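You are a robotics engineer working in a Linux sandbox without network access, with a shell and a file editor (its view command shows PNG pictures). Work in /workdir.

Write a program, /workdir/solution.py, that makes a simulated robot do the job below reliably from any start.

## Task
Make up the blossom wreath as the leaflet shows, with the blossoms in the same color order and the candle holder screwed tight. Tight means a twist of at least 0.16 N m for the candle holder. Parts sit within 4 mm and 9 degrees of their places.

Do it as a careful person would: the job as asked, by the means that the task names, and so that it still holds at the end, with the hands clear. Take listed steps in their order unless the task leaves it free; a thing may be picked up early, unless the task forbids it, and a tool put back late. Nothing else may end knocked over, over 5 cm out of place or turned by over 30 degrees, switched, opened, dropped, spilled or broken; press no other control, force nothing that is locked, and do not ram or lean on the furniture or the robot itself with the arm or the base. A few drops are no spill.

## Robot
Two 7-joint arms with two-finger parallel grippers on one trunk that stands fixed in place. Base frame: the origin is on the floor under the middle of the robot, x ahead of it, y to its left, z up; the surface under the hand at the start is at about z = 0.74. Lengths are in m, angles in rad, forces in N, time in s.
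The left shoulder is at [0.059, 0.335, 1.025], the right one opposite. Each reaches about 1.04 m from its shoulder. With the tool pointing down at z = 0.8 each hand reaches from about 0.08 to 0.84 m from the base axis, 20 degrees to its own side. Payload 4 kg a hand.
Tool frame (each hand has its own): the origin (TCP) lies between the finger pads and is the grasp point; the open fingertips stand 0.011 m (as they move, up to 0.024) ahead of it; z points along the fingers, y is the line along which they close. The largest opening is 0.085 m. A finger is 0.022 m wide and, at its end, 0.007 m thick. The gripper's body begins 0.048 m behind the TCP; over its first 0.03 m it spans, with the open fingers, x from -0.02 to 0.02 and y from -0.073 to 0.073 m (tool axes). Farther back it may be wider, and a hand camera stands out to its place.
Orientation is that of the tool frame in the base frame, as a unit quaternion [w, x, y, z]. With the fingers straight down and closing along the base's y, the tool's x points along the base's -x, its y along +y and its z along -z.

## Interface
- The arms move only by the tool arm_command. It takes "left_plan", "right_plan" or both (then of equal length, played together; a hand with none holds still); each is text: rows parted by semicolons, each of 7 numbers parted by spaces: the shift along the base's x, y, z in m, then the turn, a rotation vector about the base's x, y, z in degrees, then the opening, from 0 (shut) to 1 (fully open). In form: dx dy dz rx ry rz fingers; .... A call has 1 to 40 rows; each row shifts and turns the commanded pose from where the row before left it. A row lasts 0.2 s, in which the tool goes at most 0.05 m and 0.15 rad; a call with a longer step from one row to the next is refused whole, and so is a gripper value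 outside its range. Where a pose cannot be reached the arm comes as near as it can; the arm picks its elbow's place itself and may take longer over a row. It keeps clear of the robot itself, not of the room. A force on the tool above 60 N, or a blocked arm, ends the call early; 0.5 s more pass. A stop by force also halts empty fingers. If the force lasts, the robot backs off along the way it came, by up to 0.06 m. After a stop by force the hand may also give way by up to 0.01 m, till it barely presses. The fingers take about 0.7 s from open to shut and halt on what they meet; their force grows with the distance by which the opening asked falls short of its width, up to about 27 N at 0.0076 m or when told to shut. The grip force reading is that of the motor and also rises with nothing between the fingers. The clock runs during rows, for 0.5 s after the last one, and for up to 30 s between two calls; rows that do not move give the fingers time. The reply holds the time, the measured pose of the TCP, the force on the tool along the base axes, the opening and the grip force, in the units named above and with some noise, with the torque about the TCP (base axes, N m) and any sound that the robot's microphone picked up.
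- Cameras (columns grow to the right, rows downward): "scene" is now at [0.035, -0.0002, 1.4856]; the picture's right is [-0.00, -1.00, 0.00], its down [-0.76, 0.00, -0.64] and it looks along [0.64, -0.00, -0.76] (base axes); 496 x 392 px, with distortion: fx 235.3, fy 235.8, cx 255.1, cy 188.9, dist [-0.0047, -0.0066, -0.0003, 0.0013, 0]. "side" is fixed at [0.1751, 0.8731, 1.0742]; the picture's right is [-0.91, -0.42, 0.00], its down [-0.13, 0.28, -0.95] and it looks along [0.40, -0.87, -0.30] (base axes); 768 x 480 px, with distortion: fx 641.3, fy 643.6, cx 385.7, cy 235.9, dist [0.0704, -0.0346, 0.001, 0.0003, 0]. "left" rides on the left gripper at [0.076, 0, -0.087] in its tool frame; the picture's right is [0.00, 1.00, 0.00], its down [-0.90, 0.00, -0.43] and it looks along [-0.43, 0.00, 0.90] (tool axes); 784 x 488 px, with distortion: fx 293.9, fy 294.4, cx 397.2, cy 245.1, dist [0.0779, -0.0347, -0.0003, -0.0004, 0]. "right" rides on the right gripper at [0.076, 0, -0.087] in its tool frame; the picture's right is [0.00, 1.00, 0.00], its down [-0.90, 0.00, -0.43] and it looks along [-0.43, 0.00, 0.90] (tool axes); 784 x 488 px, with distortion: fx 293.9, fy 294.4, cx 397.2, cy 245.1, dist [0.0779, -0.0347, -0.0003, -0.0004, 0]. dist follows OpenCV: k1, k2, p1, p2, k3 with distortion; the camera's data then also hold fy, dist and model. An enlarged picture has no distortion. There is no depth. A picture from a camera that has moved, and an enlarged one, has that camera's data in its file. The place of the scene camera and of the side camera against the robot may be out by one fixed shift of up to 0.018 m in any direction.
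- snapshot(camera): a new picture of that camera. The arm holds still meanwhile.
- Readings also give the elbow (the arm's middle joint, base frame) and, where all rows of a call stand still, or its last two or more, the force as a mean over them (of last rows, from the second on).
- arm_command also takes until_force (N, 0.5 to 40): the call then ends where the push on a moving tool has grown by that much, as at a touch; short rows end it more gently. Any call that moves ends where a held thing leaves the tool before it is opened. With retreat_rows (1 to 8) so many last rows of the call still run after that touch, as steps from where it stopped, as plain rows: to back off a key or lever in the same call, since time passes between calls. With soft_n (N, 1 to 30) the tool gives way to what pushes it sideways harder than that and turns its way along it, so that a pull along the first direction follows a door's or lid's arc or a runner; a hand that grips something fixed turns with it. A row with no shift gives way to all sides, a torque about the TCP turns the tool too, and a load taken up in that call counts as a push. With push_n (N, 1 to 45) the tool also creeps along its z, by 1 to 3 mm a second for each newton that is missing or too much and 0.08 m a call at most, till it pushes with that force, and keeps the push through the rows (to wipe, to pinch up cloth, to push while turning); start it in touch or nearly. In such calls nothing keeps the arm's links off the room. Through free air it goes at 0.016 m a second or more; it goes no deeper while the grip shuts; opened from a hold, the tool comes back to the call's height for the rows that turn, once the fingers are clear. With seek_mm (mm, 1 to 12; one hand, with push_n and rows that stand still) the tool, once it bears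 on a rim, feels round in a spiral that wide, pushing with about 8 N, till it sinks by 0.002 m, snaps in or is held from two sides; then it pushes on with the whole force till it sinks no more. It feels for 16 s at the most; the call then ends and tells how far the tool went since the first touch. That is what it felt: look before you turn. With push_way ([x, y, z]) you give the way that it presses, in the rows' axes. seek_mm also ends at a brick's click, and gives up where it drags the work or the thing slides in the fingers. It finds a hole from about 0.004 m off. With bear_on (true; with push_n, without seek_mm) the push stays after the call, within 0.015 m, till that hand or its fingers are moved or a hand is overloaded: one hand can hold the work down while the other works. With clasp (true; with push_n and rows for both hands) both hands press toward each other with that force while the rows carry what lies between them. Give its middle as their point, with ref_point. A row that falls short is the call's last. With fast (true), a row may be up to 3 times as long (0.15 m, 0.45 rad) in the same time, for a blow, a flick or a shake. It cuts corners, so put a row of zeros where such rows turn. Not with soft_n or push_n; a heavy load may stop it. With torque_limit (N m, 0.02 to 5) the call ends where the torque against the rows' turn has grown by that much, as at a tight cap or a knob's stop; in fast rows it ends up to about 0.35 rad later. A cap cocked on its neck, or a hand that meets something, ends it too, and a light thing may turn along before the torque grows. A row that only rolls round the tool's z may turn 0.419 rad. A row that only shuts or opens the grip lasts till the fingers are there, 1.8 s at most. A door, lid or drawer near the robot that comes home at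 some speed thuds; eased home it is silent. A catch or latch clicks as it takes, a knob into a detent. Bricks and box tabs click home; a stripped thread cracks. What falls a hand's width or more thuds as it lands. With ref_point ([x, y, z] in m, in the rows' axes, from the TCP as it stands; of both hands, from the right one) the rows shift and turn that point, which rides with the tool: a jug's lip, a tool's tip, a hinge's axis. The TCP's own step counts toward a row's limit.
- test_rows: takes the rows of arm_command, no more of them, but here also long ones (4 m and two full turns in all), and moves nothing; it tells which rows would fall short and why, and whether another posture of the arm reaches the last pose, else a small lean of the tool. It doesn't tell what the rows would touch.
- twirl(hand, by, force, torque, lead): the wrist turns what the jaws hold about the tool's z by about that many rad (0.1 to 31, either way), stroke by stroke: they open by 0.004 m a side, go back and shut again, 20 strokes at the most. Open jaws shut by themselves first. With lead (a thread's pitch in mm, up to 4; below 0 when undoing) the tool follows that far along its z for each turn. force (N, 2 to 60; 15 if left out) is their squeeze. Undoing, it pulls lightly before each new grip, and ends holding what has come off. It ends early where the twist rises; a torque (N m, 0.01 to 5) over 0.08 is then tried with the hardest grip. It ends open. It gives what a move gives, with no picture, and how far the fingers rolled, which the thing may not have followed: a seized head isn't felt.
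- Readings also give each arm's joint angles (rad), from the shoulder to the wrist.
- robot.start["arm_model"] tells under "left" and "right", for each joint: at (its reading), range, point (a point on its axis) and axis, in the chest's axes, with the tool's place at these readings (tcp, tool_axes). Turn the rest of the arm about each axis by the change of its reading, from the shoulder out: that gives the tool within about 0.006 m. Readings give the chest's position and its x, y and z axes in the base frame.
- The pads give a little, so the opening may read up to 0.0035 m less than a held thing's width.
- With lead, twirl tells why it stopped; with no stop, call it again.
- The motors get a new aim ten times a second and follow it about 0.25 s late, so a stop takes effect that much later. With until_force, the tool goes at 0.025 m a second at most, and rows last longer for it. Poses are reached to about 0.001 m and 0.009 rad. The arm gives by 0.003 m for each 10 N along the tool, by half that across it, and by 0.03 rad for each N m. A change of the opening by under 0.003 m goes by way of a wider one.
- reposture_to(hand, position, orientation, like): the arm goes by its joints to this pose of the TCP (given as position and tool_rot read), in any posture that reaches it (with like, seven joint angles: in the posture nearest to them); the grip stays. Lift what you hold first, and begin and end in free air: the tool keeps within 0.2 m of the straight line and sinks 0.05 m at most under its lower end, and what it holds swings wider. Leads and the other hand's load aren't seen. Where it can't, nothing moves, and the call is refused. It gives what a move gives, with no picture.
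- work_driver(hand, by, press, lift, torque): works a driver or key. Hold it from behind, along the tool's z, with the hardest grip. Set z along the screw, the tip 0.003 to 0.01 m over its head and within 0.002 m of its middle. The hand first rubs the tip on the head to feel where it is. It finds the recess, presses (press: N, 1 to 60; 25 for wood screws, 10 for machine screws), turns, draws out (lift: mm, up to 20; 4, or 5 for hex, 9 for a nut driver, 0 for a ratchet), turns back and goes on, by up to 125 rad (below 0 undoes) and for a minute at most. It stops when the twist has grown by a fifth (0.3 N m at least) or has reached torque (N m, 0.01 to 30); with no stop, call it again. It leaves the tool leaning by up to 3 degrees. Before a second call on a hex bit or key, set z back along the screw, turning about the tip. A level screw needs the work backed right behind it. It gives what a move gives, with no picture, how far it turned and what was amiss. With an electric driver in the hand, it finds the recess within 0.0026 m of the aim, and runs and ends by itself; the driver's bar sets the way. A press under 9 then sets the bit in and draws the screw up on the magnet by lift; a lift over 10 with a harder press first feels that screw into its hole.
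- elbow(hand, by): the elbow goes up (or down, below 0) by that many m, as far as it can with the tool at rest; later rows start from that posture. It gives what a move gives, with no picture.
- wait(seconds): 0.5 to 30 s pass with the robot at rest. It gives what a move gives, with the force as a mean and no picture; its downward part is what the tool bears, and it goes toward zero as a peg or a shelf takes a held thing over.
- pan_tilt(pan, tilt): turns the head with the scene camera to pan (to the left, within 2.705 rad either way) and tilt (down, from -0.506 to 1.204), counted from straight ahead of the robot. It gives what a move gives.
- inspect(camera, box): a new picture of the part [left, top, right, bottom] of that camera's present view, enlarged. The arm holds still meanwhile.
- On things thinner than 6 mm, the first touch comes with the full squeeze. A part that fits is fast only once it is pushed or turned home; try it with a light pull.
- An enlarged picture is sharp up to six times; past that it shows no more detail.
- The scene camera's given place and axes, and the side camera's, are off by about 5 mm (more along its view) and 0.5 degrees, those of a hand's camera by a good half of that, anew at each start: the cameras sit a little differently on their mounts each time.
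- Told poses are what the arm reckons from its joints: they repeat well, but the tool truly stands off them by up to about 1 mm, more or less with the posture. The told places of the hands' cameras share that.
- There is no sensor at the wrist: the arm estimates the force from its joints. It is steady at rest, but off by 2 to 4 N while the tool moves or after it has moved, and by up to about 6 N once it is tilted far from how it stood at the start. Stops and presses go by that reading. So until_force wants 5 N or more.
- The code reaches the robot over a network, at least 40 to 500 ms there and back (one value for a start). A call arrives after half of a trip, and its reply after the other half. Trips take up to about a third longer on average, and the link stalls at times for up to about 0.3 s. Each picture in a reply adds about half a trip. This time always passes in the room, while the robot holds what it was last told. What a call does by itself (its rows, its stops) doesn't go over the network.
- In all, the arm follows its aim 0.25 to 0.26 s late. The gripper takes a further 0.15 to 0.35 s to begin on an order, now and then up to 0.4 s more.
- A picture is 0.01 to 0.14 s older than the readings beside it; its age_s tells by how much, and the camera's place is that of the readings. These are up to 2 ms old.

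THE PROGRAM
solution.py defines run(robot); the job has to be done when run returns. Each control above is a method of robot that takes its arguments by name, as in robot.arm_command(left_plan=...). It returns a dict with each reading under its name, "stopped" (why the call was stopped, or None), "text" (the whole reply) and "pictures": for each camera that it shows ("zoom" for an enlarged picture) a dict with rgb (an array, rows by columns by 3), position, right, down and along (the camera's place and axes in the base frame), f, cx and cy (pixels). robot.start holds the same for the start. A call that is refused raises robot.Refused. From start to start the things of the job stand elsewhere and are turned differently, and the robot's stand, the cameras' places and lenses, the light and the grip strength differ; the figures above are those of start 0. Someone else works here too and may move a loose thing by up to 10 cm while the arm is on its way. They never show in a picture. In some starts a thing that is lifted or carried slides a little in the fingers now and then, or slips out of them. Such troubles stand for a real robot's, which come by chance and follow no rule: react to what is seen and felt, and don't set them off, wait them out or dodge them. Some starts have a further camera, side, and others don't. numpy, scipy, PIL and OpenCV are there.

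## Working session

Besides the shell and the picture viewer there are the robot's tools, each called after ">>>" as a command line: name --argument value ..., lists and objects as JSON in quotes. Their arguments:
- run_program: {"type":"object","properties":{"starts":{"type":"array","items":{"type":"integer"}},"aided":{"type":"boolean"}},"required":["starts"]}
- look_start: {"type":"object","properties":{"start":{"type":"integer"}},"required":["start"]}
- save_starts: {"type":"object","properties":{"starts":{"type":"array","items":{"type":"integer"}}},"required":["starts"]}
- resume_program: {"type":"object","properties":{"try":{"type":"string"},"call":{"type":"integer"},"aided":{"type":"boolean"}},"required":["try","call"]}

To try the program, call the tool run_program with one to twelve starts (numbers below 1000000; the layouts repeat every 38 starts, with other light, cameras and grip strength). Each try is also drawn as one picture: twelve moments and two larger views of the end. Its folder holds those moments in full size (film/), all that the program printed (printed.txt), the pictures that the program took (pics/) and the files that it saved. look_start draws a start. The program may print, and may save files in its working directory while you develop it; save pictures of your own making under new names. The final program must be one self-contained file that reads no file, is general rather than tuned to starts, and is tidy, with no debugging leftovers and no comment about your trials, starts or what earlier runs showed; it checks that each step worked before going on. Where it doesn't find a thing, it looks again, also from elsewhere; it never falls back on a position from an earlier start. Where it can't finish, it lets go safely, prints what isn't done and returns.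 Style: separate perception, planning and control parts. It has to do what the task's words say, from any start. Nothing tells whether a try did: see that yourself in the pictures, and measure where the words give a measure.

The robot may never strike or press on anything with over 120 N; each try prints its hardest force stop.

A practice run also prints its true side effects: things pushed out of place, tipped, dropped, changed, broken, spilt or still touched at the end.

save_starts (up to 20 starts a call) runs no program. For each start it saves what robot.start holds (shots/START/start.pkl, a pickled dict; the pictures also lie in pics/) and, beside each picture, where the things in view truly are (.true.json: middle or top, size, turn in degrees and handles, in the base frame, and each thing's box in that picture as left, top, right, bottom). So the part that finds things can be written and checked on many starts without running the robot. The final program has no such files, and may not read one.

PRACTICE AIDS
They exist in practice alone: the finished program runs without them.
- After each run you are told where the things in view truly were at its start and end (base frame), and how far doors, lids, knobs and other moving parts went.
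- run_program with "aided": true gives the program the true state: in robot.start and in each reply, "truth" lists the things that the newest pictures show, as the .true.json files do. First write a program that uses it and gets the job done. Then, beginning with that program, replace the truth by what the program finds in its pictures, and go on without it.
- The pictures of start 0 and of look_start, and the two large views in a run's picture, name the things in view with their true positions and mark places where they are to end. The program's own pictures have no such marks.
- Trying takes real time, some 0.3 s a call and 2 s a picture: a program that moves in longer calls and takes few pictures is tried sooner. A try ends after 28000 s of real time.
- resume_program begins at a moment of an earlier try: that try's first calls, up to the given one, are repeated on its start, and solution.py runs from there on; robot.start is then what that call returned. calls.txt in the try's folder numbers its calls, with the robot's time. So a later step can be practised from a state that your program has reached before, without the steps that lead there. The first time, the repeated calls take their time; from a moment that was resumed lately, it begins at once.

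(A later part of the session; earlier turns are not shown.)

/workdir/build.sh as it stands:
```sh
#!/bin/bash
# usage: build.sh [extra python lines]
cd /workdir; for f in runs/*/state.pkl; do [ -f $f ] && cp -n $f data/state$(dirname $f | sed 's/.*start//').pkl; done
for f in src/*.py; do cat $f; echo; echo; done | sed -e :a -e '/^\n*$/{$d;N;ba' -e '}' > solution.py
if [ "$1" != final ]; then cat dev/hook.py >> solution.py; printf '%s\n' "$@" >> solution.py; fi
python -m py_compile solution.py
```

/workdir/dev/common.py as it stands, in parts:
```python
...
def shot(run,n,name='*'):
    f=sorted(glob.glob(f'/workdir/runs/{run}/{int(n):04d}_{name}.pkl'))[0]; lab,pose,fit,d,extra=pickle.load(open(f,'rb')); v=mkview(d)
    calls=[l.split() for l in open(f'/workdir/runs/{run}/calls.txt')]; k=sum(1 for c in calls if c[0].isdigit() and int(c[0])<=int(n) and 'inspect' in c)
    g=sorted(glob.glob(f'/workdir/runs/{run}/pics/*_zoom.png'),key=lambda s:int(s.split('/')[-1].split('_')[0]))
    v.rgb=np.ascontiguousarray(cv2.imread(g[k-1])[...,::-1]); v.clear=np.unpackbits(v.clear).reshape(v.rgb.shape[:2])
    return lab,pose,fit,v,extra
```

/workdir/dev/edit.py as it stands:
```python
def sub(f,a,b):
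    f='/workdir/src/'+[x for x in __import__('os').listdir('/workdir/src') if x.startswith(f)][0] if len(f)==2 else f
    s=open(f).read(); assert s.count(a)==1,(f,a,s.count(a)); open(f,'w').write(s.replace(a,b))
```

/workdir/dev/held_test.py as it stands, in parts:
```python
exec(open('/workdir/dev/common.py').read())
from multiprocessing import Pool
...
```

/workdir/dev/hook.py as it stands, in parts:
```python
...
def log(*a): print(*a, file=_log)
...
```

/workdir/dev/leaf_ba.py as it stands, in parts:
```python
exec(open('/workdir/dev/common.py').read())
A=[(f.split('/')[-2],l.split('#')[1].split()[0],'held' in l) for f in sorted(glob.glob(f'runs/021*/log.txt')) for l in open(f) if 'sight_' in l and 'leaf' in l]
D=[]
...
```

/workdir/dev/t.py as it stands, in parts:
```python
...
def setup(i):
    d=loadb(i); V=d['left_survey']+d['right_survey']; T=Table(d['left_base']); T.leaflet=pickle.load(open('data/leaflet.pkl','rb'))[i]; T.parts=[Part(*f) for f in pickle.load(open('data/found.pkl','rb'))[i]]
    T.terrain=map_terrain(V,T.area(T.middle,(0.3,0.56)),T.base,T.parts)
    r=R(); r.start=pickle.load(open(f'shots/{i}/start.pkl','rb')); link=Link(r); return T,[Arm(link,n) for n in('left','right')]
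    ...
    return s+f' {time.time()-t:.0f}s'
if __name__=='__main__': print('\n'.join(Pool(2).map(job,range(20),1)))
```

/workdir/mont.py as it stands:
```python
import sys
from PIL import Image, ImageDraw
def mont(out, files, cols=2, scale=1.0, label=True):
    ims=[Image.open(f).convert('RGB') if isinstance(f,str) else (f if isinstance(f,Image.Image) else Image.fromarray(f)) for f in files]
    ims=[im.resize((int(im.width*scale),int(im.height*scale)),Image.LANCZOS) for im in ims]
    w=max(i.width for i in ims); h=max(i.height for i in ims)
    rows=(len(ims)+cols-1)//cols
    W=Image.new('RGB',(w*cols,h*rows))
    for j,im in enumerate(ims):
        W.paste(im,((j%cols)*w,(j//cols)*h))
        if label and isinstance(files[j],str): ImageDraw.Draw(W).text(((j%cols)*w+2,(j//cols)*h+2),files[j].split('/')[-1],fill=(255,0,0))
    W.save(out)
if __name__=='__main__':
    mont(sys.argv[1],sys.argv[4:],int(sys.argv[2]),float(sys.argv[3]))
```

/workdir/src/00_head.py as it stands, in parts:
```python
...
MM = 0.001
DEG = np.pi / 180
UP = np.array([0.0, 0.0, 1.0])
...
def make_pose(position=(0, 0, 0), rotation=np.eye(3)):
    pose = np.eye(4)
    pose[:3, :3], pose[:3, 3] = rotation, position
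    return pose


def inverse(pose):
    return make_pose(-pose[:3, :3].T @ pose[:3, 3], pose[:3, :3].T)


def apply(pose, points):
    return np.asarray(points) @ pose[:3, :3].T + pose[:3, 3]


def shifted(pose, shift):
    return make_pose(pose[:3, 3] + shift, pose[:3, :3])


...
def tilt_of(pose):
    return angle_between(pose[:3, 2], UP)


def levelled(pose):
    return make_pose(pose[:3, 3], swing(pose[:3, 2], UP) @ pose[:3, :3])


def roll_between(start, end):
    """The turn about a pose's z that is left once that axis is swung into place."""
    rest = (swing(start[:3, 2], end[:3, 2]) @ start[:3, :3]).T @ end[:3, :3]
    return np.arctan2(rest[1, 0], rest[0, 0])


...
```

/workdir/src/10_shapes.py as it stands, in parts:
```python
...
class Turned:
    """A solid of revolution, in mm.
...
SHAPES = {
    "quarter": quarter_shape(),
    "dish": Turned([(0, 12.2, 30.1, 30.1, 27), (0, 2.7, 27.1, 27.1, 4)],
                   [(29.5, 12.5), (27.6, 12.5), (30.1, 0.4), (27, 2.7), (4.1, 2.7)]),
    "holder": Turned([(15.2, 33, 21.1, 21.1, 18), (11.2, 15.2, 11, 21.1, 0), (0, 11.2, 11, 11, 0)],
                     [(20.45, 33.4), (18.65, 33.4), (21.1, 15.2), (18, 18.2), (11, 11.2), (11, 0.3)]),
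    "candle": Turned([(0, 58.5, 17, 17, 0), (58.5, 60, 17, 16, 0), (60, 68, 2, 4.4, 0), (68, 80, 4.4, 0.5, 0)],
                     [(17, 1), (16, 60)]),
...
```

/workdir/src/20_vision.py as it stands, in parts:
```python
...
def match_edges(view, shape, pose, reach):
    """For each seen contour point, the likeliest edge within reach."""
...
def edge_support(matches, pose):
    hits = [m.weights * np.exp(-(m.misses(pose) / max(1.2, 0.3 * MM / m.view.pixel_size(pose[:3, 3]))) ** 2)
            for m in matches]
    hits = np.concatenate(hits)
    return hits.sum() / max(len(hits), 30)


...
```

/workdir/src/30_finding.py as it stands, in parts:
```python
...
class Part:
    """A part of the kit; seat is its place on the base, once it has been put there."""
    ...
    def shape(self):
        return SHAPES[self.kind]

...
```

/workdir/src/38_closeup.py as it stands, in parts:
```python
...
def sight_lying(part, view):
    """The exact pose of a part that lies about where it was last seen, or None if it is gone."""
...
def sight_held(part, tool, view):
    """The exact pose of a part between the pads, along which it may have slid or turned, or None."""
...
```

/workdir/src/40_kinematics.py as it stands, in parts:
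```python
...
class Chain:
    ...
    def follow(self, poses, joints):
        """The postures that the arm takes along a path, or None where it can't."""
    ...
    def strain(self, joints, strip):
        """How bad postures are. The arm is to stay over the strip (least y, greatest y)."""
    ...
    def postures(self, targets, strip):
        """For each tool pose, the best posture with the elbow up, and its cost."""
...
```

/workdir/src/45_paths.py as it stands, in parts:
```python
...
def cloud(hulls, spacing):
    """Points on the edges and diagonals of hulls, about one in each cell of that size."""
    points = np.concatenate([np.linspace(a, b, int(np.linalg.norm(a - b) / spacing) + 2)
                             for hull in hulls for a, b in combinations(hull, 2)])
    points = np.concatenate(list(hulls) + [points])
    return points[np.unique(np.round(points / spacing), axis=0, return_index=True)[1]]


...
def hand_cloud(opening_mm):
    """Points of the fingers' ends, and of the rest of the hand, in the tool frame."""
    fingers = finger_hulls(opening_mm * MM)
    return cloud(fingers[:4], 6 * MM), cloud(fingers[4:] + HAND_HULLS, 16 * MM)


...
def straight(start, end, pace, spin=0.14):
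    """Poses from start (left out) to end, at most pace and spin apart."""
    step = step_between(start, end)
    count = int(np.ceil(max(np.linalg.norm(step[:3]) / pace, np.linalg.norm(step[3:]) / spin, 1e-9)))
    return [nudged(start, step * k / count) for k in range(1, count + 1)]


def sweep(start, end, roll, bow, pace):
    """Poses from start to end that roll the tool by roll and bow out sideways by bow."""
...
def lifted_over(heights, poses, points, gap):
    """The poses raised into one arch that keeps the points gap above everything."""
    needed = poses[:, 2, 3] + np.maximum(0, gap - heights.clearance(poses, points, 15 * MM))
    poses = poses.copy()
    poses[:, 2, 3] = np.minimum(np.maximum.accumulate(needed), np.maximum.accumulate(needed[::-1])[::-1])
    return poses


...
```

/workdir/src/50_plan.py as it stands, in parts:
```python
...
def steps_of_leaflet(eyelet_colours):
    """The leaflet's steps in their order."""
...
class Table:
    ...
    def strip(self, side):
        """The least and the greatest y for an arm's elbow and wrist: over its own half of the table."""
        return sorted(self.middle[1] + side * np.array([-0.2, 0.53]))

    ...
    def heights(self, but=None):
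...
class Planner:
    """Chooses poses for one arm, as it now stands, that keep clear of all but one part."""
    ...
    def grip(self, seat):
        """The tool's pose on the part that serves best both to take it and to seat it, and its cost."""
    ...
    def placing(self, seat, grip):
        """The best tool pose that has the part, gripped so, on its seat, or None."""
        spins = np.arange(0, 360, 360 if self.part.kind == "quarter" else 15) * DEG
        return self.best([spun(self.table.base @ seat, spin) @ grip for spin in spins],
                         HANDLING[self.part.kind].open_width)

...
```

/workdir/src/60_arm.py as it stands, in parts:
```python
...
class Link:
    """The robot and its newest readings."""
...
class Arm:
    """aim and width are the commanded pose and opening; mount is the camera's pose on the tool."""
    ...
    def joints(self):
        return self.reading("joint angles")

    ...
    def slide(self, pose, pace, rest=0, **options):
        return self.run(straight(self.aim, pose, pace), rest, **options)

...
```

View /workdir/v/a.png

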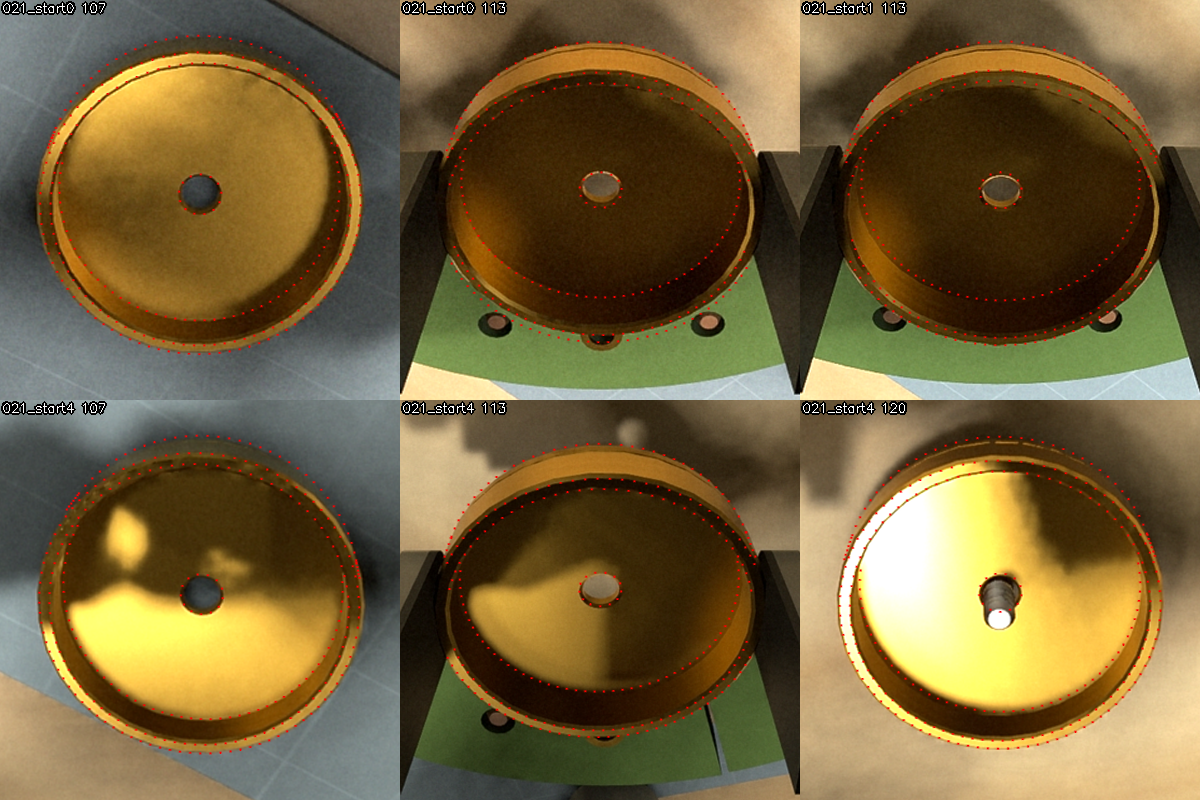

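```bash
cd /workdir && cat > dev/rim_test.py <<'E'
exec(open('/workdir/dev/common.py').read())
from multiprocessing import Pool
def views(kind):
    A=[(f.split('/')[-2],l.split('#')[1].split()[0],'held' in l) for f in sorted(glob.glob(f'runs/021*/log.txt')) for l in open(f) if 'sight_' in l and kind in l]
    return [(shot(r,n),h) for r,n,h in A]
def job(a):
    kind,bands,rims=a; SHAPES[kind]=S=Turned(bands,rims); o=[]
    for (lab,pose,fit,v,ex),held in views(kind):
        if tilt_of(fit)>0.15: continue
        rng=np.random.default_rng(1); P=[]
        for k in range(3):
            p=Part(kind,'brass',shifted(levelled(pose),rng.normal(size=3)*[0.7*MM,0.7*MM,0.5*MM]*(1 if not held else 0.5))); r=sight_held(p,ex[0],v) if held else sight_lying(p,v)
            if r is not None: P.append(r)
        o.append((np.mean([edge_support([match_edges(v,S,r,0.0005)],r) for r in P]),np.mean([tilt_of(r)/DEG for r in P]),np.ptp([r[:2,3] for r in P],axis=0).max()/MM,np.mean([r[2,3]-pose[2,3] for r in P])/MM))
    o=np.array(o); return f'{rims} sup {o[:,0].mean():.2f} min {o[:,0].min():.2f} tilt {o[:,1].mean():.2f} max {o[:,1].max():.1f} spread {o[:,2].mean():.2f} dz {o[:,3].mean():.2f}+-{o[:,3].std():.2f}'
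D=[(0,11.4,30,30,27),(0,3,27.1,27.1,4)]; H=[(15,32.4,21,21,18),(11,15,11,21,0),(0,11,11,11,0)]
M=[('dish',[(0, 12.2, 30.1, 30.1, 27), (0, 2.7, 27.1, 27.1, 4)],[(29.5, 12.5), (27.6, 12.5), (30.1, 0.4), (27, 2.7), (4.1, 2.7)]),
('dish',D,[(29.4,12),(27.6,12),(30,0.6),(27,3),(4,3)]),
('dish',D,[(29.4,12),(27.6,12),(30,1),(27,3),(4,3)]),
('dish',D,[(29.4,12),(27.6,12),(30,1),(4,3)]),
('dish',D,[(30,11.4),(29.4,12),(27.6,12),(27,11.4),(30,0.6),(4,3),(3.4,0)]),
('dish',D,[(30,11.4),(29.4,12),(27.6,12),(27,11.4),(30,1),(27,3),(4,3),(3.4,0)]),
('dish',D,[(30,11.4),(27.6,12),(30,0.6),(27,3),(4,3)]),
('dish',D,[(30,11.4),(27,11.4),(30,0.6),(27,3),(4,3)]),
('holder',[(15.2, 33, 21.1, 21.1, 18), (11.2, 15.2, 11, 21.1, 0), (0, 11.2, 11, 11, 0)],[(20.45, 33.4), (18.65, 33.4), (21.1, 15.2), (18, 18.2), (11, 11.2), (11, 0.3)]),
('holder',H,[(20.4,33),(18.6,33),(21,15),(18,18),(11,11),(11,0.5)]),
('holder',H,[(20.4,33),(18.6,33),(21,15),(18,17),(11,11),(11,0.5)]),
('holder',H,[(21,32.4),(20.4,33),(18.6,33),(18,32.4),(21,15),(18,18),(11,11),(11,0.5)]),
('holder',H,[(21,32.4),(18.6,33),(21,15),(18,18),(11,11),(11,0.5)]),
('holder',H,[(20.4,33),(18.6,33),(21,15),(11,11),(11,0.5)]),
]
if __name__=='__main__': print('\n'.join(Pool(2).map(job,M,1)))
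E
timeout 570 python dev/rim_test.py
```

```text
[(29.5, 12.5), (27.6, 12.5), (30.1, 0.4), (27, 2.7), (4.1, 2.7)] sup 0.51 min 0.37 tilt 1.90 max 3.1 spread 0.27 dz -0.68+-0.41
[(29.4, 12), (27.6, 12), (30, 0.6), (27, 3), (4, 3)] sup 0.59 min 0.43 tilt 1.42 max 3.0 spread 0.20 dz 0.21+-0.51
[(29.4, 12), (27.6, 12), (30, 1), (27, 3), (4, 3)] sup 0.60 min 0.44 tilt 1.31 max 3.1 spread 0.09 dz 0.39+-0.47
[(29.4, 12), (27.6, 12), (30, 1), (4, 3)] sup 0.64 min 0.50 tilt 1.53 max 4.1 spread 0.14 dz 0.31+-0.52
[(30, 11.4), (29.4, 12), (27.6, 12), (27, 11.4), (30, 0.6), (4, 3), (3.4, 0)] sup 0.63 min 0.51 tilt 0.96 max 3.1 spread 0.05 dz 0.52+-0.53
[(30, 11.4), (29.4, 12), (27.6, 12), (27, 11.4), (30, 1), (27, 3), (4, 3), (3.4, 0)] sup 0.61 min 0.52 tilt 1.04 max 3.2 spread 0.04 dz 0.67+-0.53
[(30, 11.4), (27.6, 12), (30, 0.6), (27, 3), (4, 3)] sup 0.58 min 0.53 tilt 1.58 max 3.5 spread 0.12 dz 0.14+-0.61
[(30, 11.4), (27, 11.4), (30, 0.6), (27, 3), (4, 3)] sup 0.58 min 0.51 tilt 1.16 max 2.8 spread 0.04 dz 0.31+-0.64
[(20.45, 33.4), (18.65, 33.4), (21.1, 15.2), (18, 18.2), (11, 11.2), (11, 0.3)] sup 0.67 min 0.53 tilt 0.60 max 1.5 spread 0.18 dz -0.02+-1.40
[(20.4, 33), (18.6, 33), (21, 15), (18, 18), (11, 11), (11, 0.5)] sup 0.67 min 0.50 tilt 0.41 max 1.0 spread 0.09 dz 0.80+-1.40
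[(20.4, 33), (18.6, 33), (21, 15), (18, 17), (11, 11), (11, 0.5)] sup 0.67 min 0.53 tilt 0.77 max 2.1 spread 0.21 dz 0.84+-1.40
[(21, 32.4), (20.4, 33), (18.6, 33), (18, 32.4), (21, 15), (18, 18), (11, 11), (11, 0.5)] sup 0.67 min 0.51 tilt 0.46 max 2.1 spread 0.11 dz 0.86+-1.47
[(21, 32.4), (18.6, 33), (21, 15), (18, 18), (11, 11), (11, 0.5)] sup 0.63 min 0.49 tilt 1.07 max 2.2 spread 0.31 dz 0.30+-1.08
[(20.4, 33), (18.6, 33), (21, 15), (11, 11), (11, 0.5)] sup 0.71 min 0.55 tilt 0.74 max 2.6 spread 0.13 dz 0.64+-1.16
```

```bash
cd /workdir && python - <<'E'
exec(open('dev/edit.py').read())
s=open('src/10_shapes.py').read()
a=s.index('    "dish": Turned'); b=s.index('    "candle": Turned')
s=s[:a]+'''    "dish": Turned([(0, 11.4, 30, 30, 27), (0, 3, 27.1, 27.1, 3.4)],
                   [(30, 11.4), (29.4, 12), (27.6, 12), (27, 11.4), (30, 0.6), (4, 3), (3.35, 0)]),
    "holder": Turned([(15, 32.4, 21, 21, 18), (11, 15, 11, 21, 0), (0, 11, 11, 11, 0)],
                     [(20.4, 33), (18.6, 33), (21, 15), (18, 18), (11, 11), (11, 0.5)]),
'''+s[b:]
open('src/10_shapes.py','w').write(s)
E
grep -A12 -m1 "sight_lying.*white blossom" runs/021_start4/log.txt | cut -c1-150; grep -l "not where it should be\|did not get round" runs/*/printed.txt; grep -h -B8 -A3 -m1 " o[0-9]\.[0-9] \| o3[0-9]\.[0-9] g[0-9] " runs/01[0-9]_start4/log.txt | cut -c1-150 | head -30; (timeout 560 python dev/find_test.py > /tmp/find.txt 2>&1 &)
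```

```text
   sight_lying #211 white blossom sup 0.67 d[-0.6  0.5  0.1  0.8 -0.1 -0.2] tilt 0.4 at [ 430.2 -503.7  738.9]  0.2s
#212 t501.8 r 5  p[ 430.7 -503.4  828.5] F[ 1.1  0.2 -1.8] o24.8 g0 
#213 t504.4 r 8 {'until_force': 9} p[ 431.  -503.5  799.1] F[2.2 0.2 1.3] o24.8 g0 stopped in row 8 (right hand)
#214 t505.5 r 2  p[ 431.  -503.4  799.1] F[2.4 0.3 1.2] o24.8 g0 
#215 t507.8 r 8  p[ 431.1 -503.4  873.9] F[ 1.3 -1.   1.1] o24.8 g0 
#216 t509.6 r 4  p[ 431.3 -503.1  873.6] F[ 3.4 -0.6  1.2] o24.8 g0 
   sight_lying #217 white blossom sup 0.71 d[ 0.4 -0.1  0.1 -0.2  0.1  0. ] tilt 0.6 at [ 430.6 -503.7  739. ]  0.2s
#218 t511.8 r 5  p[ 431.8 -503.7  827.5] F[ 2.7 -0.3 -1. ] o24.8 g0 
#219 t514.1 r 8 {'until_force': 9} p[ 430.6 -503.5  799.2] F[ 0.8 -0.8  2.1] o24.8 g0 
#220 t516.0 r 2  p[ 430.8 -503.6  799.4] F[ 3.8 -1.4  3.2] o12.8 g29 
#221 t517.5 r 4  p[ 431.3 -503.7  820.9] F[ 3.7 -0.6 -0.2] o12.8 g29 
#222 t522.2 r 18  p[386.5 -52.1 871.6] F[ 2.  -1.2  1.4] o12.8 g29 
   sight_held #223 white blossom sup 0.37 d[-1.5  1.6 -0.6  1.1  0.7 -0.8] tilt 1.2 at [385.  -50.6 811.9]  0.4s
runs/019_start4/printed.txt
runs/021_start0/printed.txt
runs/021_start3/printed.txt
runs/021_start4/printed.txt
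pink blossom (array([ 489.8, -339.3,  750.2]), 1)
yellow blossom (array([ 409.7, -339.1,  750. ]), 1)
purple blossom (array([ 490.7, -424.4,  750.1]), 1)
green leaf (array([ 409.9, -253.8,  749.9]), 0)
green leaf (array([ 569.8, -253.9,  749.7]), 1)
green leaf (array([ 570.4, -339.2,  749.8]), 0)
green leaf (array([ 307.2, -358.8,  748.3]), 0)
clear glass (array([577.7, 137.1, 748.1]), 0)
#1 t293.8 r 37  p[ 463.3 -188.8  852.1] F[-0.3 -2.8 -0.5] o0.0 g23 
#2 t295.5 r 5  p[ 464.2 -188.4  810.5] F[ 1.9 -0.7  1. ] o0.0 g23 
#3 t297.6 r 7 {'until_force': 8} p[ 464.6 -188.1  801.4] F[2.  0.3 0.8] o0.0 g23 stopped in row 7 (right hand)
#4 t299.3 r 5  p[ 464.6 -188.2  801.3] F[ 0.2 -1.1  9.4] o0.0 g22 
--
pink blossom (array([ 489.8, -339.3,  750.2]), 1)
yellow blossom (array([ 409.7, -339.1,  750. ]), 1)
purple blossom (array([ 490.7, -424.4,  750.1]), 1)
green leaf (array([ 409.9, -253.8,  749.9]), 0)
green leaf (array([ 569.8, -253.9,  749.7]), 1)
green leaf (array([ 570.4, -339.2,  749.8]), 0)
green leaf (array([ 307.2, -358.8,  748.3]), 0)
clear glass (array([577.7, 137.1, 748.1]), 0)
#1 t293.6 r 37  p[ 464.  -189.4  852.6] F[ 1.6 -0.7 -1.3] o0.0 g23 
#2 t295.3 r 5  p[ 464.1 -187.9  809.8] F[ 1.7 -0.1  0. ] o0.0 g23 
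#3 t297.4 r 7 {'until_force': 8} p[ 464.2 -187.7  801.4] F[1.7 0.1 1.3] o0.0 g22 stopped in row 7 (right hand)
#4 t299.1 r 5  p[ 464.2 -187.7  801.3] F[-0.2 -1.3  9.2] o0.0 g23 
--
#26 t64.4 l 11 {'until_force': 9} p[ 545.5 -131.1  787.6] F[-1.2  1.1  6.8] o42.3 g29 
#27 t66.3 l 2  p[ 545.4 -131.1  787.6] F[0.3 0.3 0.2] o56.4 g0 
#28 t68.4 l 7  p[ 545.6 -130.8  858.5] F[ 0.5 -0.2 -0.4] o56.4 g0 
   sight_lying #29 green quarter sup 0.86 d[ 0.9 -0.1 -0.4  0.1 -0.1 -0. ] tilt 0.2 at [ 546.5 -130.5  762. ]  0.1s
```

```bash
cd /workdir && cat > dev/t3.py <<'E'
exec(open('dev/t.py').read().split("def job")[0])
T,arms=setup(0); a=arms[1]; S=steps_of_leaflet(['purple','green','yellow','pink','green','white']*2)
p=[p for p in T.parts if p.kind=='leaf' and tilt_of(p.pose)>0.5][0]; st=S[9]; strip=T.strip(-1)
g,c=Planner(T,a.chain,a.joints,-1,p).grip(st.seat); start=shifted(p.pose@g,0.022*UP); j=a.chain.postures(start,strip)[0][0]; print(start,j)
tool=Planner(T,a.chain,j,-1,p).placing(st.seat,g); end=shifted(tool,0.046*UP); print(end,a.chain.postures(end,strip))
pts=np.r_[np.concatenate(hand_cloud(14)),apply(inverse(g),cloud(p.shape.hulls,0.008))]; H=T.heights(p); short=roll_between(start,end)
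for roll in (short,short-np.copysign(2*np.pi,short)):
    A=lifted_over(H,sweep(start,end,roll,0,0.03),pts,0.015); print(roll,A[:,2,3].max()); tr=a.chain.follow([start,*A],j); print(None if tr is None else np.c_[tr,a.chain.strain(tr,strip)][::3].round(2))
E
python dev/t3.py; sleep 240; cat /tmp/find.txt
```

```text
[[ 0.9864  0.1621 -0.0276  0.7126]
 [ 0.1532 -0.967  -0.2037 -0.2916]
 [-0.0597  0.1967 -0.9786  0.8111]
 [ 0.      0.      0.      1.    ]] [ 0.1504  1.0888  0.      0.8249  0.2066  1.2928 -0.0538]
[[ 0.5771  0.5789  0.576   0.6256]
 [ 0.4086 -0.8154  0.4101 -0.0302]
 [ 0.7071 -0.0014 -0.7071  0.8591]
 [ 0.      0.      0.      1.    ]] (array([[ 0.4166,  0.6869,  0.    ,  1.9296,  0.5254, -0.2869, -0.3656]]), array([0.1576]))
-0.3922021843152543 0.8591215380088412
[[ 0.15  1.09  0.    0.82  0.21  1.29 -0.05  0.  ]
 [ 0.15  0.92 -0.07  1.14  0.18  1.   -0.04  0.  ]
 [ 0.15  0.75 -0.18  1.49  0.16  0.59  0.01  0.  ]
 [ 0.18  0.7  -0.24  1.78  0.18  0.09  0.03  0.83]]
5.890983122864332 0.8591215380088412
[[ 0.15  1.09  0.    0.82  0.21  1.29 -0.05  0.  ]
 [ 0.17  1.03  0.04  0.9   0.15  1.23 -0.31  0.  ]
 [ 0.22  0.97  0.11  1.02  0.05  1.12 -0.7   0.  ]
 [ 0.27  0.93  0.18  1.12 -0.05  1.01 -1.06  0.  ]
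 [ 0.32  0.88  0.26  1.22 -0.17  0.92 -1.41  0.  ]
 [ 0.39  0.85  0.33  1.32 -0.29  0.83 -1.74  0.  ]
 [ 0.45  0.82  0.4   1.4  -0.43  0.76 -2.06  0.  ]
 [ 0.51  0.78  0.47  1.47 -0.56  0.71 -2.38  0.  ]
 [ 0.57  0.76  0.52  1.55 -0.72  0.65 -2.67  0.  ]
 [ 0.61  0.75  0.55  1.62 -0.88  0.58 -2.94  1.26]
 [ 0.65  0.74  0.56  1.69 -1.06  0.52 -3.2    inf]
 [ 0.66  0.72  0.53  1.75 -1.26  0.46 -3.43   inf]
 [ 0.66  0.71  0.48  1.81 -1.5   0.41 -3.61   inf]
 [ 0.66  0.71  0.42  1.86 -1.8   0.38 -3.73   inf]
 [ 0.67  0.7   0.39  1.91 -2.09  0.4  -3.87   inf]]
```

```bash
cd /workdir && grep -h "out of reach\|short by" runs/*/log.txt runs/*/printed.txt | cut -c1-600 | head -5; sleep 120; cat /tmp/find.txt
cat > dev/exp.py <<'E'
def run(robot):
    link=Link(robot); a=Arm(link,'right')
    def ex(tag): r=link.readings; print(tag,(a.pose[:3,3]*1000).round(1),(a.aim[:3,3]*1000).round(1),a.joints.round(2),{k:v for k,v in r.items() if not k.startswith(('left','right','chest','head','text','clock','truth','pictures'))},[l for l in r['text'].split('\n') if not _re.match(r'(left_|right_|clock|chest|head|left joints|right joints|truth)', l) and l.strip()])
    a.slide(make_pose([0.72,-0.3,0.93],a.aim[:3,:3]),0.04,2); ex('a')
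    rows='; '.join(['0 0 0.03 0 0 0 1']*5+['-0.03 0 0 0 0 0 1']*5); r=robot.test_rows(right_plan=rows); print({k:v for k,v in r.items() if k!='truth'})
    r=robot.test_rows(right_plan='0 0 -0.01 0 0 0 1'); print({k:v for k,v in r.items() if k!='truth'})
    p=straight(a.aim,shifted(a.aim,0.15*UP),0.03); p+=straight(p[-1],shifted(p[-1],[-0.15,0,0]),0.03); a.run(p,2); ex('through')
    a.slide(shifted(a.aim,[0.15,0,0]),0.03,2); ex('out'); a.slide(shifted(a.aim,[-0.15,0,0]),0.03,2); ex('back')
E
./build.sh "$(cat dev/exp.py)"
```

```text
#225 t507.7 r 8  p[ 714.6 -292.5  959.6] F[-2.2 -1.3  1. ] o13.7 g27 right hand out of reach, approached as far as the arm can: row 6 (row 6: joint 4, 6 at its end (1 is at the shoulder); short by 0.029 m and 0.0 rad)
{'stopped': None, 'text': 'left hand would fall short: row 1, 2 (row 1: joint 6, 7 at its end (1 is at the shoulder); short by 0.001 m and 2.618 rad; no clear posture reaches the last pose from here)', 'left hand would fall short': 'row 1, 2 (row 1: joint 6, 7 at its end (1 is at the shoulder); short by 0.001 m and 2.618 rad; no clear posture reaches the last pose from here)', 'truth': [{'name': 'wreath base', 'centre': [0.554, 0.056, 0.764], 'size': [0.27, 0.27, 0.032], 'yaw': -90.0, 'tilt': 0, 'foot_top_z': [0.748, 0.779]}, {'name': 'ring quarter', 'centre': [0.43, 0.382, 0.757], 'size': [0.
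green quarter short by -0.2
green quarter short by -0.5
green quarter short by -0.6
0|qu 87 86 87 86|di 63|ho 72|ca 70|gl 59|ye 78 79|pi 81 80|pu 76 75|wh 75 38/64|le 74 73 75 58/50 60s
1|qu 79 80 79 78|di 56/11|ho 76|ca 60|gl 61|ye 75 74|pi 72 77|pu 78 45/53|wh 77 74|le 71 69 74 70 47s
2|qu 84 87 86 82|di 58|ho 70|ca 72|gl 58|ye 73 69/52|pi 64 79|pu 66 76|wh 62 62|le 72 64 67 67 38s
3|qu 85 88 88 84|di 54/13|ho 67|ca 72|gl 62|ye 74 74|pi 66/5 76|pu 74 71|wh 71 71|le 68 68 71 67 37s
4|qu 87 84 86 82|di 60|ho 70|ca 56|gl 56|ye 72 73|pi 70 74|pu 75 72|wh 70 68|le 69 65 64 68 28s
5|qu 85 89 88 87|di 57/13|ho 73|ca 63|gl 62|ye 76 78|pi 73 65|pu 76 70|wh 74 73|le 75 74 69 72 41s
6|qu 90 89 90 86|di 58|ho 57/56|ca 72|gl 52|ye 75 69|pi 70 71/52|pu 70 69|wh 66 65|le 70 69 69 58/38 44s
7|qu 86 90 88 81|di 65|ho 69|ca 73|gl 58|ye 77 76|pi 71 76|pu 80 77|wh 77 74|le 72 74 71 75 28s
8|qu 79 77 78 78|di 62|ho 54|ca 68|gl 59|ye 72 76|pi 74 73/42|pu 71 69|wh 68 66|le 69 64 72/12 68/13 32s
9|qu 89 83 88 85|di 53/14|ho 72|ca 73|gl 62|ye 72 76|pi 76 74|pu 76 74|wh 71 69|le 68 70 67 72 40s
10|qu 89 88 85 89|di 61|ho 70|ca 71|gl 65|ye 73 75|pi 72 77|pu 76 75|wh 74 76|le 71 66 75 61/50 32s
11|qu 80 79 80 78|di 54|ho 63|ca 65|gl 46|ye 69 69|pi 68 66|pu 63/6 70|wh 76 70|le 66 62 62 69 34s
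12|qu 91 91 91 87|di 55/13|ho 77|ca 76|gl 62|ye 72 56|pi 66 67|pu 66 81|wh 65 62|le 65 57 70 61 49s
13|qu 85 84 83 81|di 66|ho 75|ca 71|gl 63|ye 74 69|pi 74 70|pu 67 46/52|wh 68 68|le 67 64 67 69 52s
14|qu 88 87 88 85|di 60|ho 60/56|ca 74|gl 64|ye 79 78|pi 82 75|pu 74 79|wh 74 78|le 77 74 78 74 35s
15|qu 84 82 82 83|di 58|ho 66|ca 57|gl 53|ye 76 78|pi 77 78|pu 78 79|wh 80 78|le 75 78 77 74 36s
16|qu 81 83 79 83|di 57|ho 68|ca 66|gl 54|ye 78 77|pi 79 80|pu 74 74|wh 71 75|le 75 71 73 71 34s
17|qu 89 90 89 86|di 65|ho 76|ca 76|gl 65|ye 77 78|pi 69 80|pu 72 81|wh 75 71|le 73 74 71 74 29s
18|qu 90 89 89 86|di 62|ho 72|ca 70|gl 61|ye 72 49|pi 75 72|pu 78 77|wh 75 68|le 77 69 78 70 51s
19|qu 91 89 90 88|di 63|ho 68|ca 74|gl 62|ye 75 49|pi 80 68|pu 76 77|wh 78 72|le 72 70 71 74/36 50s
white [-0.1418  0.0943] [-0.0998  0.2096]
pink [0.295 0.411] [0.3789 0.4521]
yellow [-0.01  -0.609] [ 0.0417 -0.4531]
purple [0.0638 0.69  ] [0.1144 0.772 ]
```

>>> run_program --starts '[0]' --aided true

```text
start 0: the program ran to its end; ended at 9 s after 6 calls; force stops 0; side effects: none; picture: runs/023_start0/film.png
truly, at the start (base frame, m): wreath base middle [0.554, 0.056, 0.764], turned -90.0 degrees; ring quarter middle [0.43, 0.382, 0.757], turned 0.0 degrees; ring quarter middle [0.506, 0.381, 0.757], turned 0.0 degrees; ring quarter middle [0.582, 0.381, 0.757], turned 0.0 degrees; ring quarter middle [0.658, 0.38, 0.757], turned 0.0 degrees; blossom pick middle [0.364, -0.041, 0.762], turned -101.0 degrees; leaf pick middle [0.419, -0.236, 0.769], turned -61.0 degrees; blossom pick middle [0.497, -0.319, 0.772], turned -32.0 degrees; blossom pick middle [0.618, -0.398, 0.762], turned 37.0 degrees; leaf pick middle [0.501, -0.147, 0.769], turned 26.0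 degrees; blossom pick middle [0.578, -0.149, 0.772], turned 55.0 degrees; blossom pick middle [0.577, -0.234, 0.772], turned 84.0 degrees; leaf pick middle [0.657, -0.146, 0.769], turned 113.0 degrees; blossom pick middle [0.375, -0.328, 0.759], turned -123.0 degrees; blossom pick middle [0.489, -0.403, 0.762], turned 34.0 degrees; leaf pick middle [0.697, -0.302, 0.762], turned -82.0 degrees
truly, at the end (base frame, m): wreath base middle [0.554, 0.056, 0.764], turned -90.0 degrees; ring quarter middle [0.43, 0.382, 0.757], turned 0.0 degrees; ring quarter middle [0.506, 0.381, 0.757], turned 0.0 degrees; ring quarter middle [0.582, 0.381, 0.757], turned 0.0 degrees; ring quarter middle [0.658, 0.38, 0.757], turned 0.0 degrees; blossom pick middle [0.364, -0.041, 0.762], turned -101.0 degrees; leaf pick middle [0.419, -0.236, 0.769], turned -61.0 degrees; blossom pick middle [0.497, -0.319, 0.772], turned -32.0 degrees; blossom pick middle [0.618, -0.398, 0.762], turned 37.0 degrees; leaf pick middle [0.501, -0.147, 0.769], turned 26.0 degrees; blossom pick middle [0.578, -0.149, 0.772], turned 55.0 degrees; blossom pick middle [0.577, -0.234, 0.772], turned 84.0 degrees; leaf pick middle [0.657, -0.146, 0.769], turned 113.0 degrees; blossom pick middle [0.375, -0.328, 0.759], turned -123.0 degrees; blossom pick middle [0.489, -0.403, 0.762], turned 34.0 degrees; leaf pick middle [0.697, -0.302, 0.762], turned -82.0 degrees
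a [ 720.1 -299.8  930.3] [ 720. -300.  930.] [-0.15  1.05 -0.74  0.66  0.62  1.57  2.87] {'stopped': None} []
{'stopped': None, 'text': 'right hand would fall short: row 4, 5, 6, 7, 8, 9, 10 (row 4: joint 4, 7 at its end (1 is at the shoulder); short by 0.007 m and 0.0 rad; another posture of the arm reaches the last pose)', 'right hand would fall short': 'row 4, 5, 6, 7, 8, 9, 10 (row 4: joint 4, 7 at its end (1 is at the shoulder); short by 0.007 m and 0.0 rad; another posture of the arm reaches the last pose)', 'pictures': {}}
{'stopped': None, 'text': 'every row is in reach', 'every row is in reach': '', 'pictures': {}}
through [ 718.3 -299.3 1043.3] [ 570. -300. 1080.] [ 0.03  1.11 -1.04  0.06  1.02  2.    3.06] {'stopped': None} ['right hand out of reach, approached as far as the arm can: row 5 (row 5: joint 4, 7 at its end (1 is at the shoulder); short by 0.012 m and 0.0 rad)']
out [ 720.5 -299.5 1042.4] [ 720. -300. 1080.] [ 0.04  1.12 -1.03  0.02  1.02  2.    3.08] {'stopped': None} ['right hand out of reach, approached as far as the arm can: row 1 (row 1: joint 4, 7 at its end (1 is at the shoulder); short by 0.023 m and 0.0 rad)']
back [ 570.2 -299.5 1042.4] [ 570. -300. 1080.] [-0.51  0.79 -1.28  1.2   0.75  1.63  2.54] {'stopped': None} []
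```

```bash
cd /workdir && ls && wc -l src/*.py && cat build.sh && cat src/00_head.py src/60_arm.py
```

```text
__pycache__
build.sh
data
dev
mont.py
pics
runs
shots
solution.py
src
start0
v
  112 src/00_head.py
  233 src/10_shapes.py
  272 src/20_vision.py
   43 src/25_base.py
  272 src/30_finding.py
   39 src/35_leaflet.py
   36 src/37_terrain.py
   53 src/38_closeup.py
   89 src/40_kinematics.py
   96 src/45_paths.py
  223 src/50_plan.py
  122 src/60_arm.py
  241 src/70_hand.py
  149 src/80_job.py
 1980 total
#!/bin/bash
# usage: build.sh [extra python lines]
cd /workdir; for f in runs/*/state.pkl; do [ -f $f ] && cp -n $f data/state$(dirname $f | sed 's/.*start//').pkl; done
for f in src/*.py; do cat $f; echo; echo; done | sed -e :a -e '/^\n*$/{$d;N;ba' -e '}' > solution.py
if [ "$1" != final ]; then cat dev/hook.py >> solution.py; printf '%s\n' "$@" >> solution.py; fi
python -m py_compile solution.py
"""Makes up the blossom wreath kit with a two-armed robot.

The file has five parts: geometry helpers, the kit's shapes, perception,
planning and control. Lengths are in m, angles in rad, poses are 4 x 4 matrices.
"""
from copy import copy
from dataclasses import dataclass
from functools import lru_cache
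from itertools import combinations, islice

import cv2
import numpy as np
from scipy.optimize import least_squares
from scipy.spatial.transform import Rotation

# =============================================================================
# Geometry helpers
# =============================================================================

MM = 0.001
DEG = np.pi / 180
UP = np.array([0.0, 0.0, 1.0])


def unit(v):
    v = np.asarray(v, float)
    return v / np.maximum(np.linalg.norm(v, axis=-1, keepdims=True), 1e-12)


def turn(rotvec):
    return cv2.Rodrigues(np.array(rotvec, float))[0]


def rotvec(rotation):
    return Rotation.from_matrix(rotation).as_rotvec()


def make_pose(position=(0, 0, 0), rotation=np.eye(3)):
    pose = np.eye(4)
    pose[:3, :3], pose[:3, 3] = rotation, position
    return pose


def inverse(pose):
    return make_pose(-pose[:3, :3].T @ pose[:3, 3], pose[:3, :3].T)


def apply(pose, points):
    return np.asarray(points) @ pose[:3, :3].T + pose[:3, 3]


def shifted(pose, shift):
    return make_pose(pose[:3, 3] + shift, pose[:3, :3])


def nudged(pose, step):
    """The pose shifted by step[:3] and turned about its origin by step[3:]."""
    return make_pose(pose[:3, 3] + step[:3], turn(step[3:]) @ pose[:3, :3])


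def step_between(start, end):
    return np.r_[end[:3, 3] - start[:3, 3], rotvec(end[:3, :3] @ start[:3, :3].T)]


def spun(pose, angle):
    """The pose turned about its own z."""
    return pose @ make_pose(rotation=turn(UP * angle))


def heading(angle):
    angle = np.asarray(angle, float)
    return np.stack([np.cos(angle), np.sin(angle), np.zeros_like(angle)], -1)


def azimuth(v):
    return np.arctan2(v[1], v[0])


def wrap(angle, period=2 * np.pi):
    return (angle + period / 2) % period - period / 2


def angle_between(a, b):
    return np.arctan2(np.linalg.norm(np.cross(a, b)), np.dot(a, b))


def swing(a, b):
    """The least rotation that takes direction a to direction b."""
    return turn(unit(np.cross(a, b) + [1e-11, 0, 0]) * angle_between(a, b))


def tilt_of(pose):
    return angle_between(pose[:3, 2], UP)


def levelled(pose):
    return make_pose(pose[:3, 3], swing(pose[:3, 2], UP) @ pose[:3, :3])


def roll_between(start, end):
    """The turn about a pose's z that is left once that axis is swung into place."""
    rest = (swing(start[:3, 2], end[:3, 2]) @ start[:3, :3]).T @ end[:3, :3]
    return np.arctan2(rest[1, 0], rest[0, 0])


def flat_distance(a, b):
    return np.linalg.norm((np.asarray(a) - b)[..., :2], axis=-1)


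def pointing_down(yaw):
    """Tool axes with the fingers down and the hand camera toward yaw."""
    return np.c_[heading(yaw), heading(yaw - np.pi / 2), -UP]
# =============================================================================
# Control: an arm with its gripper and camera
# =============================================================================


class Trouble(Exception):
    """A step did not work out."""


class Link:
    """The robot and its newest readings."""

    def __init__(self, robot):
        self.robot, self.readings = robot, robot.start

    def call(self, tool, **arguments):
        try:
            reply = getattr(self.robot, tool)(**arguments)
        except self.robot.Refused as refusal:
            raise Trouble(f"{tool} was refused: {refusal}") from refusal
        if "clock" in reply:
            self.readings = reply
        return reply

    def enlarge(self, camera, whole, points):
        """A picture of the part of a camera's whole view that holds the points."""
        size = np.array(whole.rgb.shape[1::-1])
        pixels = np.clip(whole.project(points), 0, size)
        half = size * np.clip((np.ptp(pixels, axis=0) / size).max(), 1 / 6, 1) / 2
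        middle = np.clip((pixels.min(0) + pixels.max(0)) / 2, half, size - half)
        box = np.round(np.r_[middle - half, middle + half]).astype(int).tolist()
        return self.call("inspect", camera=camera, box=box)["pictures"]["zoom"]


class Arm:
    """aim and width are the commanded pose and opening; mount is the camera's pose on the tool."""

    def __init__(self, link, name):
        self.link, self.name = link, name
        start = link.readings
        chest = make_pose(start["chest position"], np.array(start["chest axes"]).T)
        self.chain = Chain(link.robot.start["arm_model"][name], chest)
        self.side = 1 if name == "left" else -1
        self.aim, self.width = self.pose, min(self.opening, WIDEST)
        self.whole = start["pictures"][name]
        self.mount, self.balance = inverse(self.pose) @ told_pose(self.whole), 0.0

    def reading(self, key):
        return np.array(self.link.readings[f"{self.name}_{key}"])

    @property
    def pose(self):
        return make_pose(self.reading("position"), Rotation.from_quat(np.roll(self.reading("tool_rot"), -1)).as_matrix())

    @property
    def joints(self):
        return self.reading("joint angles")

    @property
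    def opening(self):
        return float(self.reading("opening"))

    @property
    def force(self):
        return self.reading("contact_force")

    def run(self, poses, rest=0, **options):
        """Goes through the poses, one a row, and rests. Tells why it was stopped, if it was."""
        poses = list(poses)
        poses += [poses[-1] if poses else self.aim] * rest
        for first in range(0, len(poses), 40):
            batch = poses[first:first + 40]
            rows = [np.r_[step_between(a, b) / [1, 1, 1, DEG, DEG, DEG], self.width / WIDEST]
                    for a, b in zip([self.aim] + batch, batch)]
            plan = "; ".join(" ".join(f"{value:.6f}" for value in row) for row in rows)
            stopped = self.link.call("arm_command", **{f"{self.name}_plan": plan}, **options)["stopped"]
            self.aim = self.pose if stopped else batch[-1]
            if stopped:
                return stopped
        return None

    def slide(self, pose, pace, rest=0, **options):
        return self.run(straight(self.aim, pose, pace), rest, **options)

    def glide(self, poses, rest=2):
        """Goes through the poses in free air. At rest, a lasting miss is taken up into the aim."""
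        stopped = self.run(poses, rest)
        if stopped:
            raise Trouble(f"the {self.name} arm was stopped: {stopped}")
        if rest:
            miss = step_between(self.aim, self.pose)
            self.aim = nudged(self.aim, miss * (1 if np.linalg.norm(miss[:3]) > 1.5 * MM else 0.35))

    def settle(self, pose, pace=0.02):
        """Brings the tool, in free air, exactly to a pose near by."""
        for _ in range(3):
            self.glide(straight(self.aim, pose, pace))
            if np.linalg.norm(step_between(self.pose, pose)[:3]) < 1.5 * MM:
                return
        raise Trouble(f"the {self.name} arm falls short")

    def twirl(self, angle, torque):
        """Screws in (or out) by up to that angle. Tells how far, and whether the torque was reached."""
        reply = self.link.call("twirl", hand=self.name, by=angle, torque=torque, lead=np.sign(angle) * PITCH / MM)
        self.aim, self.width = self.pose, min(self.opening, WIDEST)
        return abs(reply["fingers rolled"]), "torque asked for" in (reply["stopped"] or "")

    def set_width(self, width, rest=1):
        self.width = float(np.clip(width, 0, WIDEST))
        self.run([], rest)

    def reposture(self, pose, joints):
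        self.link.call("reposture_to", hand=self.name, position=pose[:3, 3].tolist(), like=joints.tolist(),
                       orientation=np.roll(Rotation.from_matrix(pose[:3, :3]).as_quat(), 1).tolist())
        self.aim = self.pose

    def look(self, points):
        """An enlarged view of the points, with the fingers masked out."""
        camera = self.pose @ self.mount
        picture = self.link.enlarge(self.name, View(self.whole, camera), points)
        hand = [apply(self.pose, hull) for hull in finger_hulls(self.opening) + [PALM]]
        return View(picture, camera, self.balance).without(hand)
```

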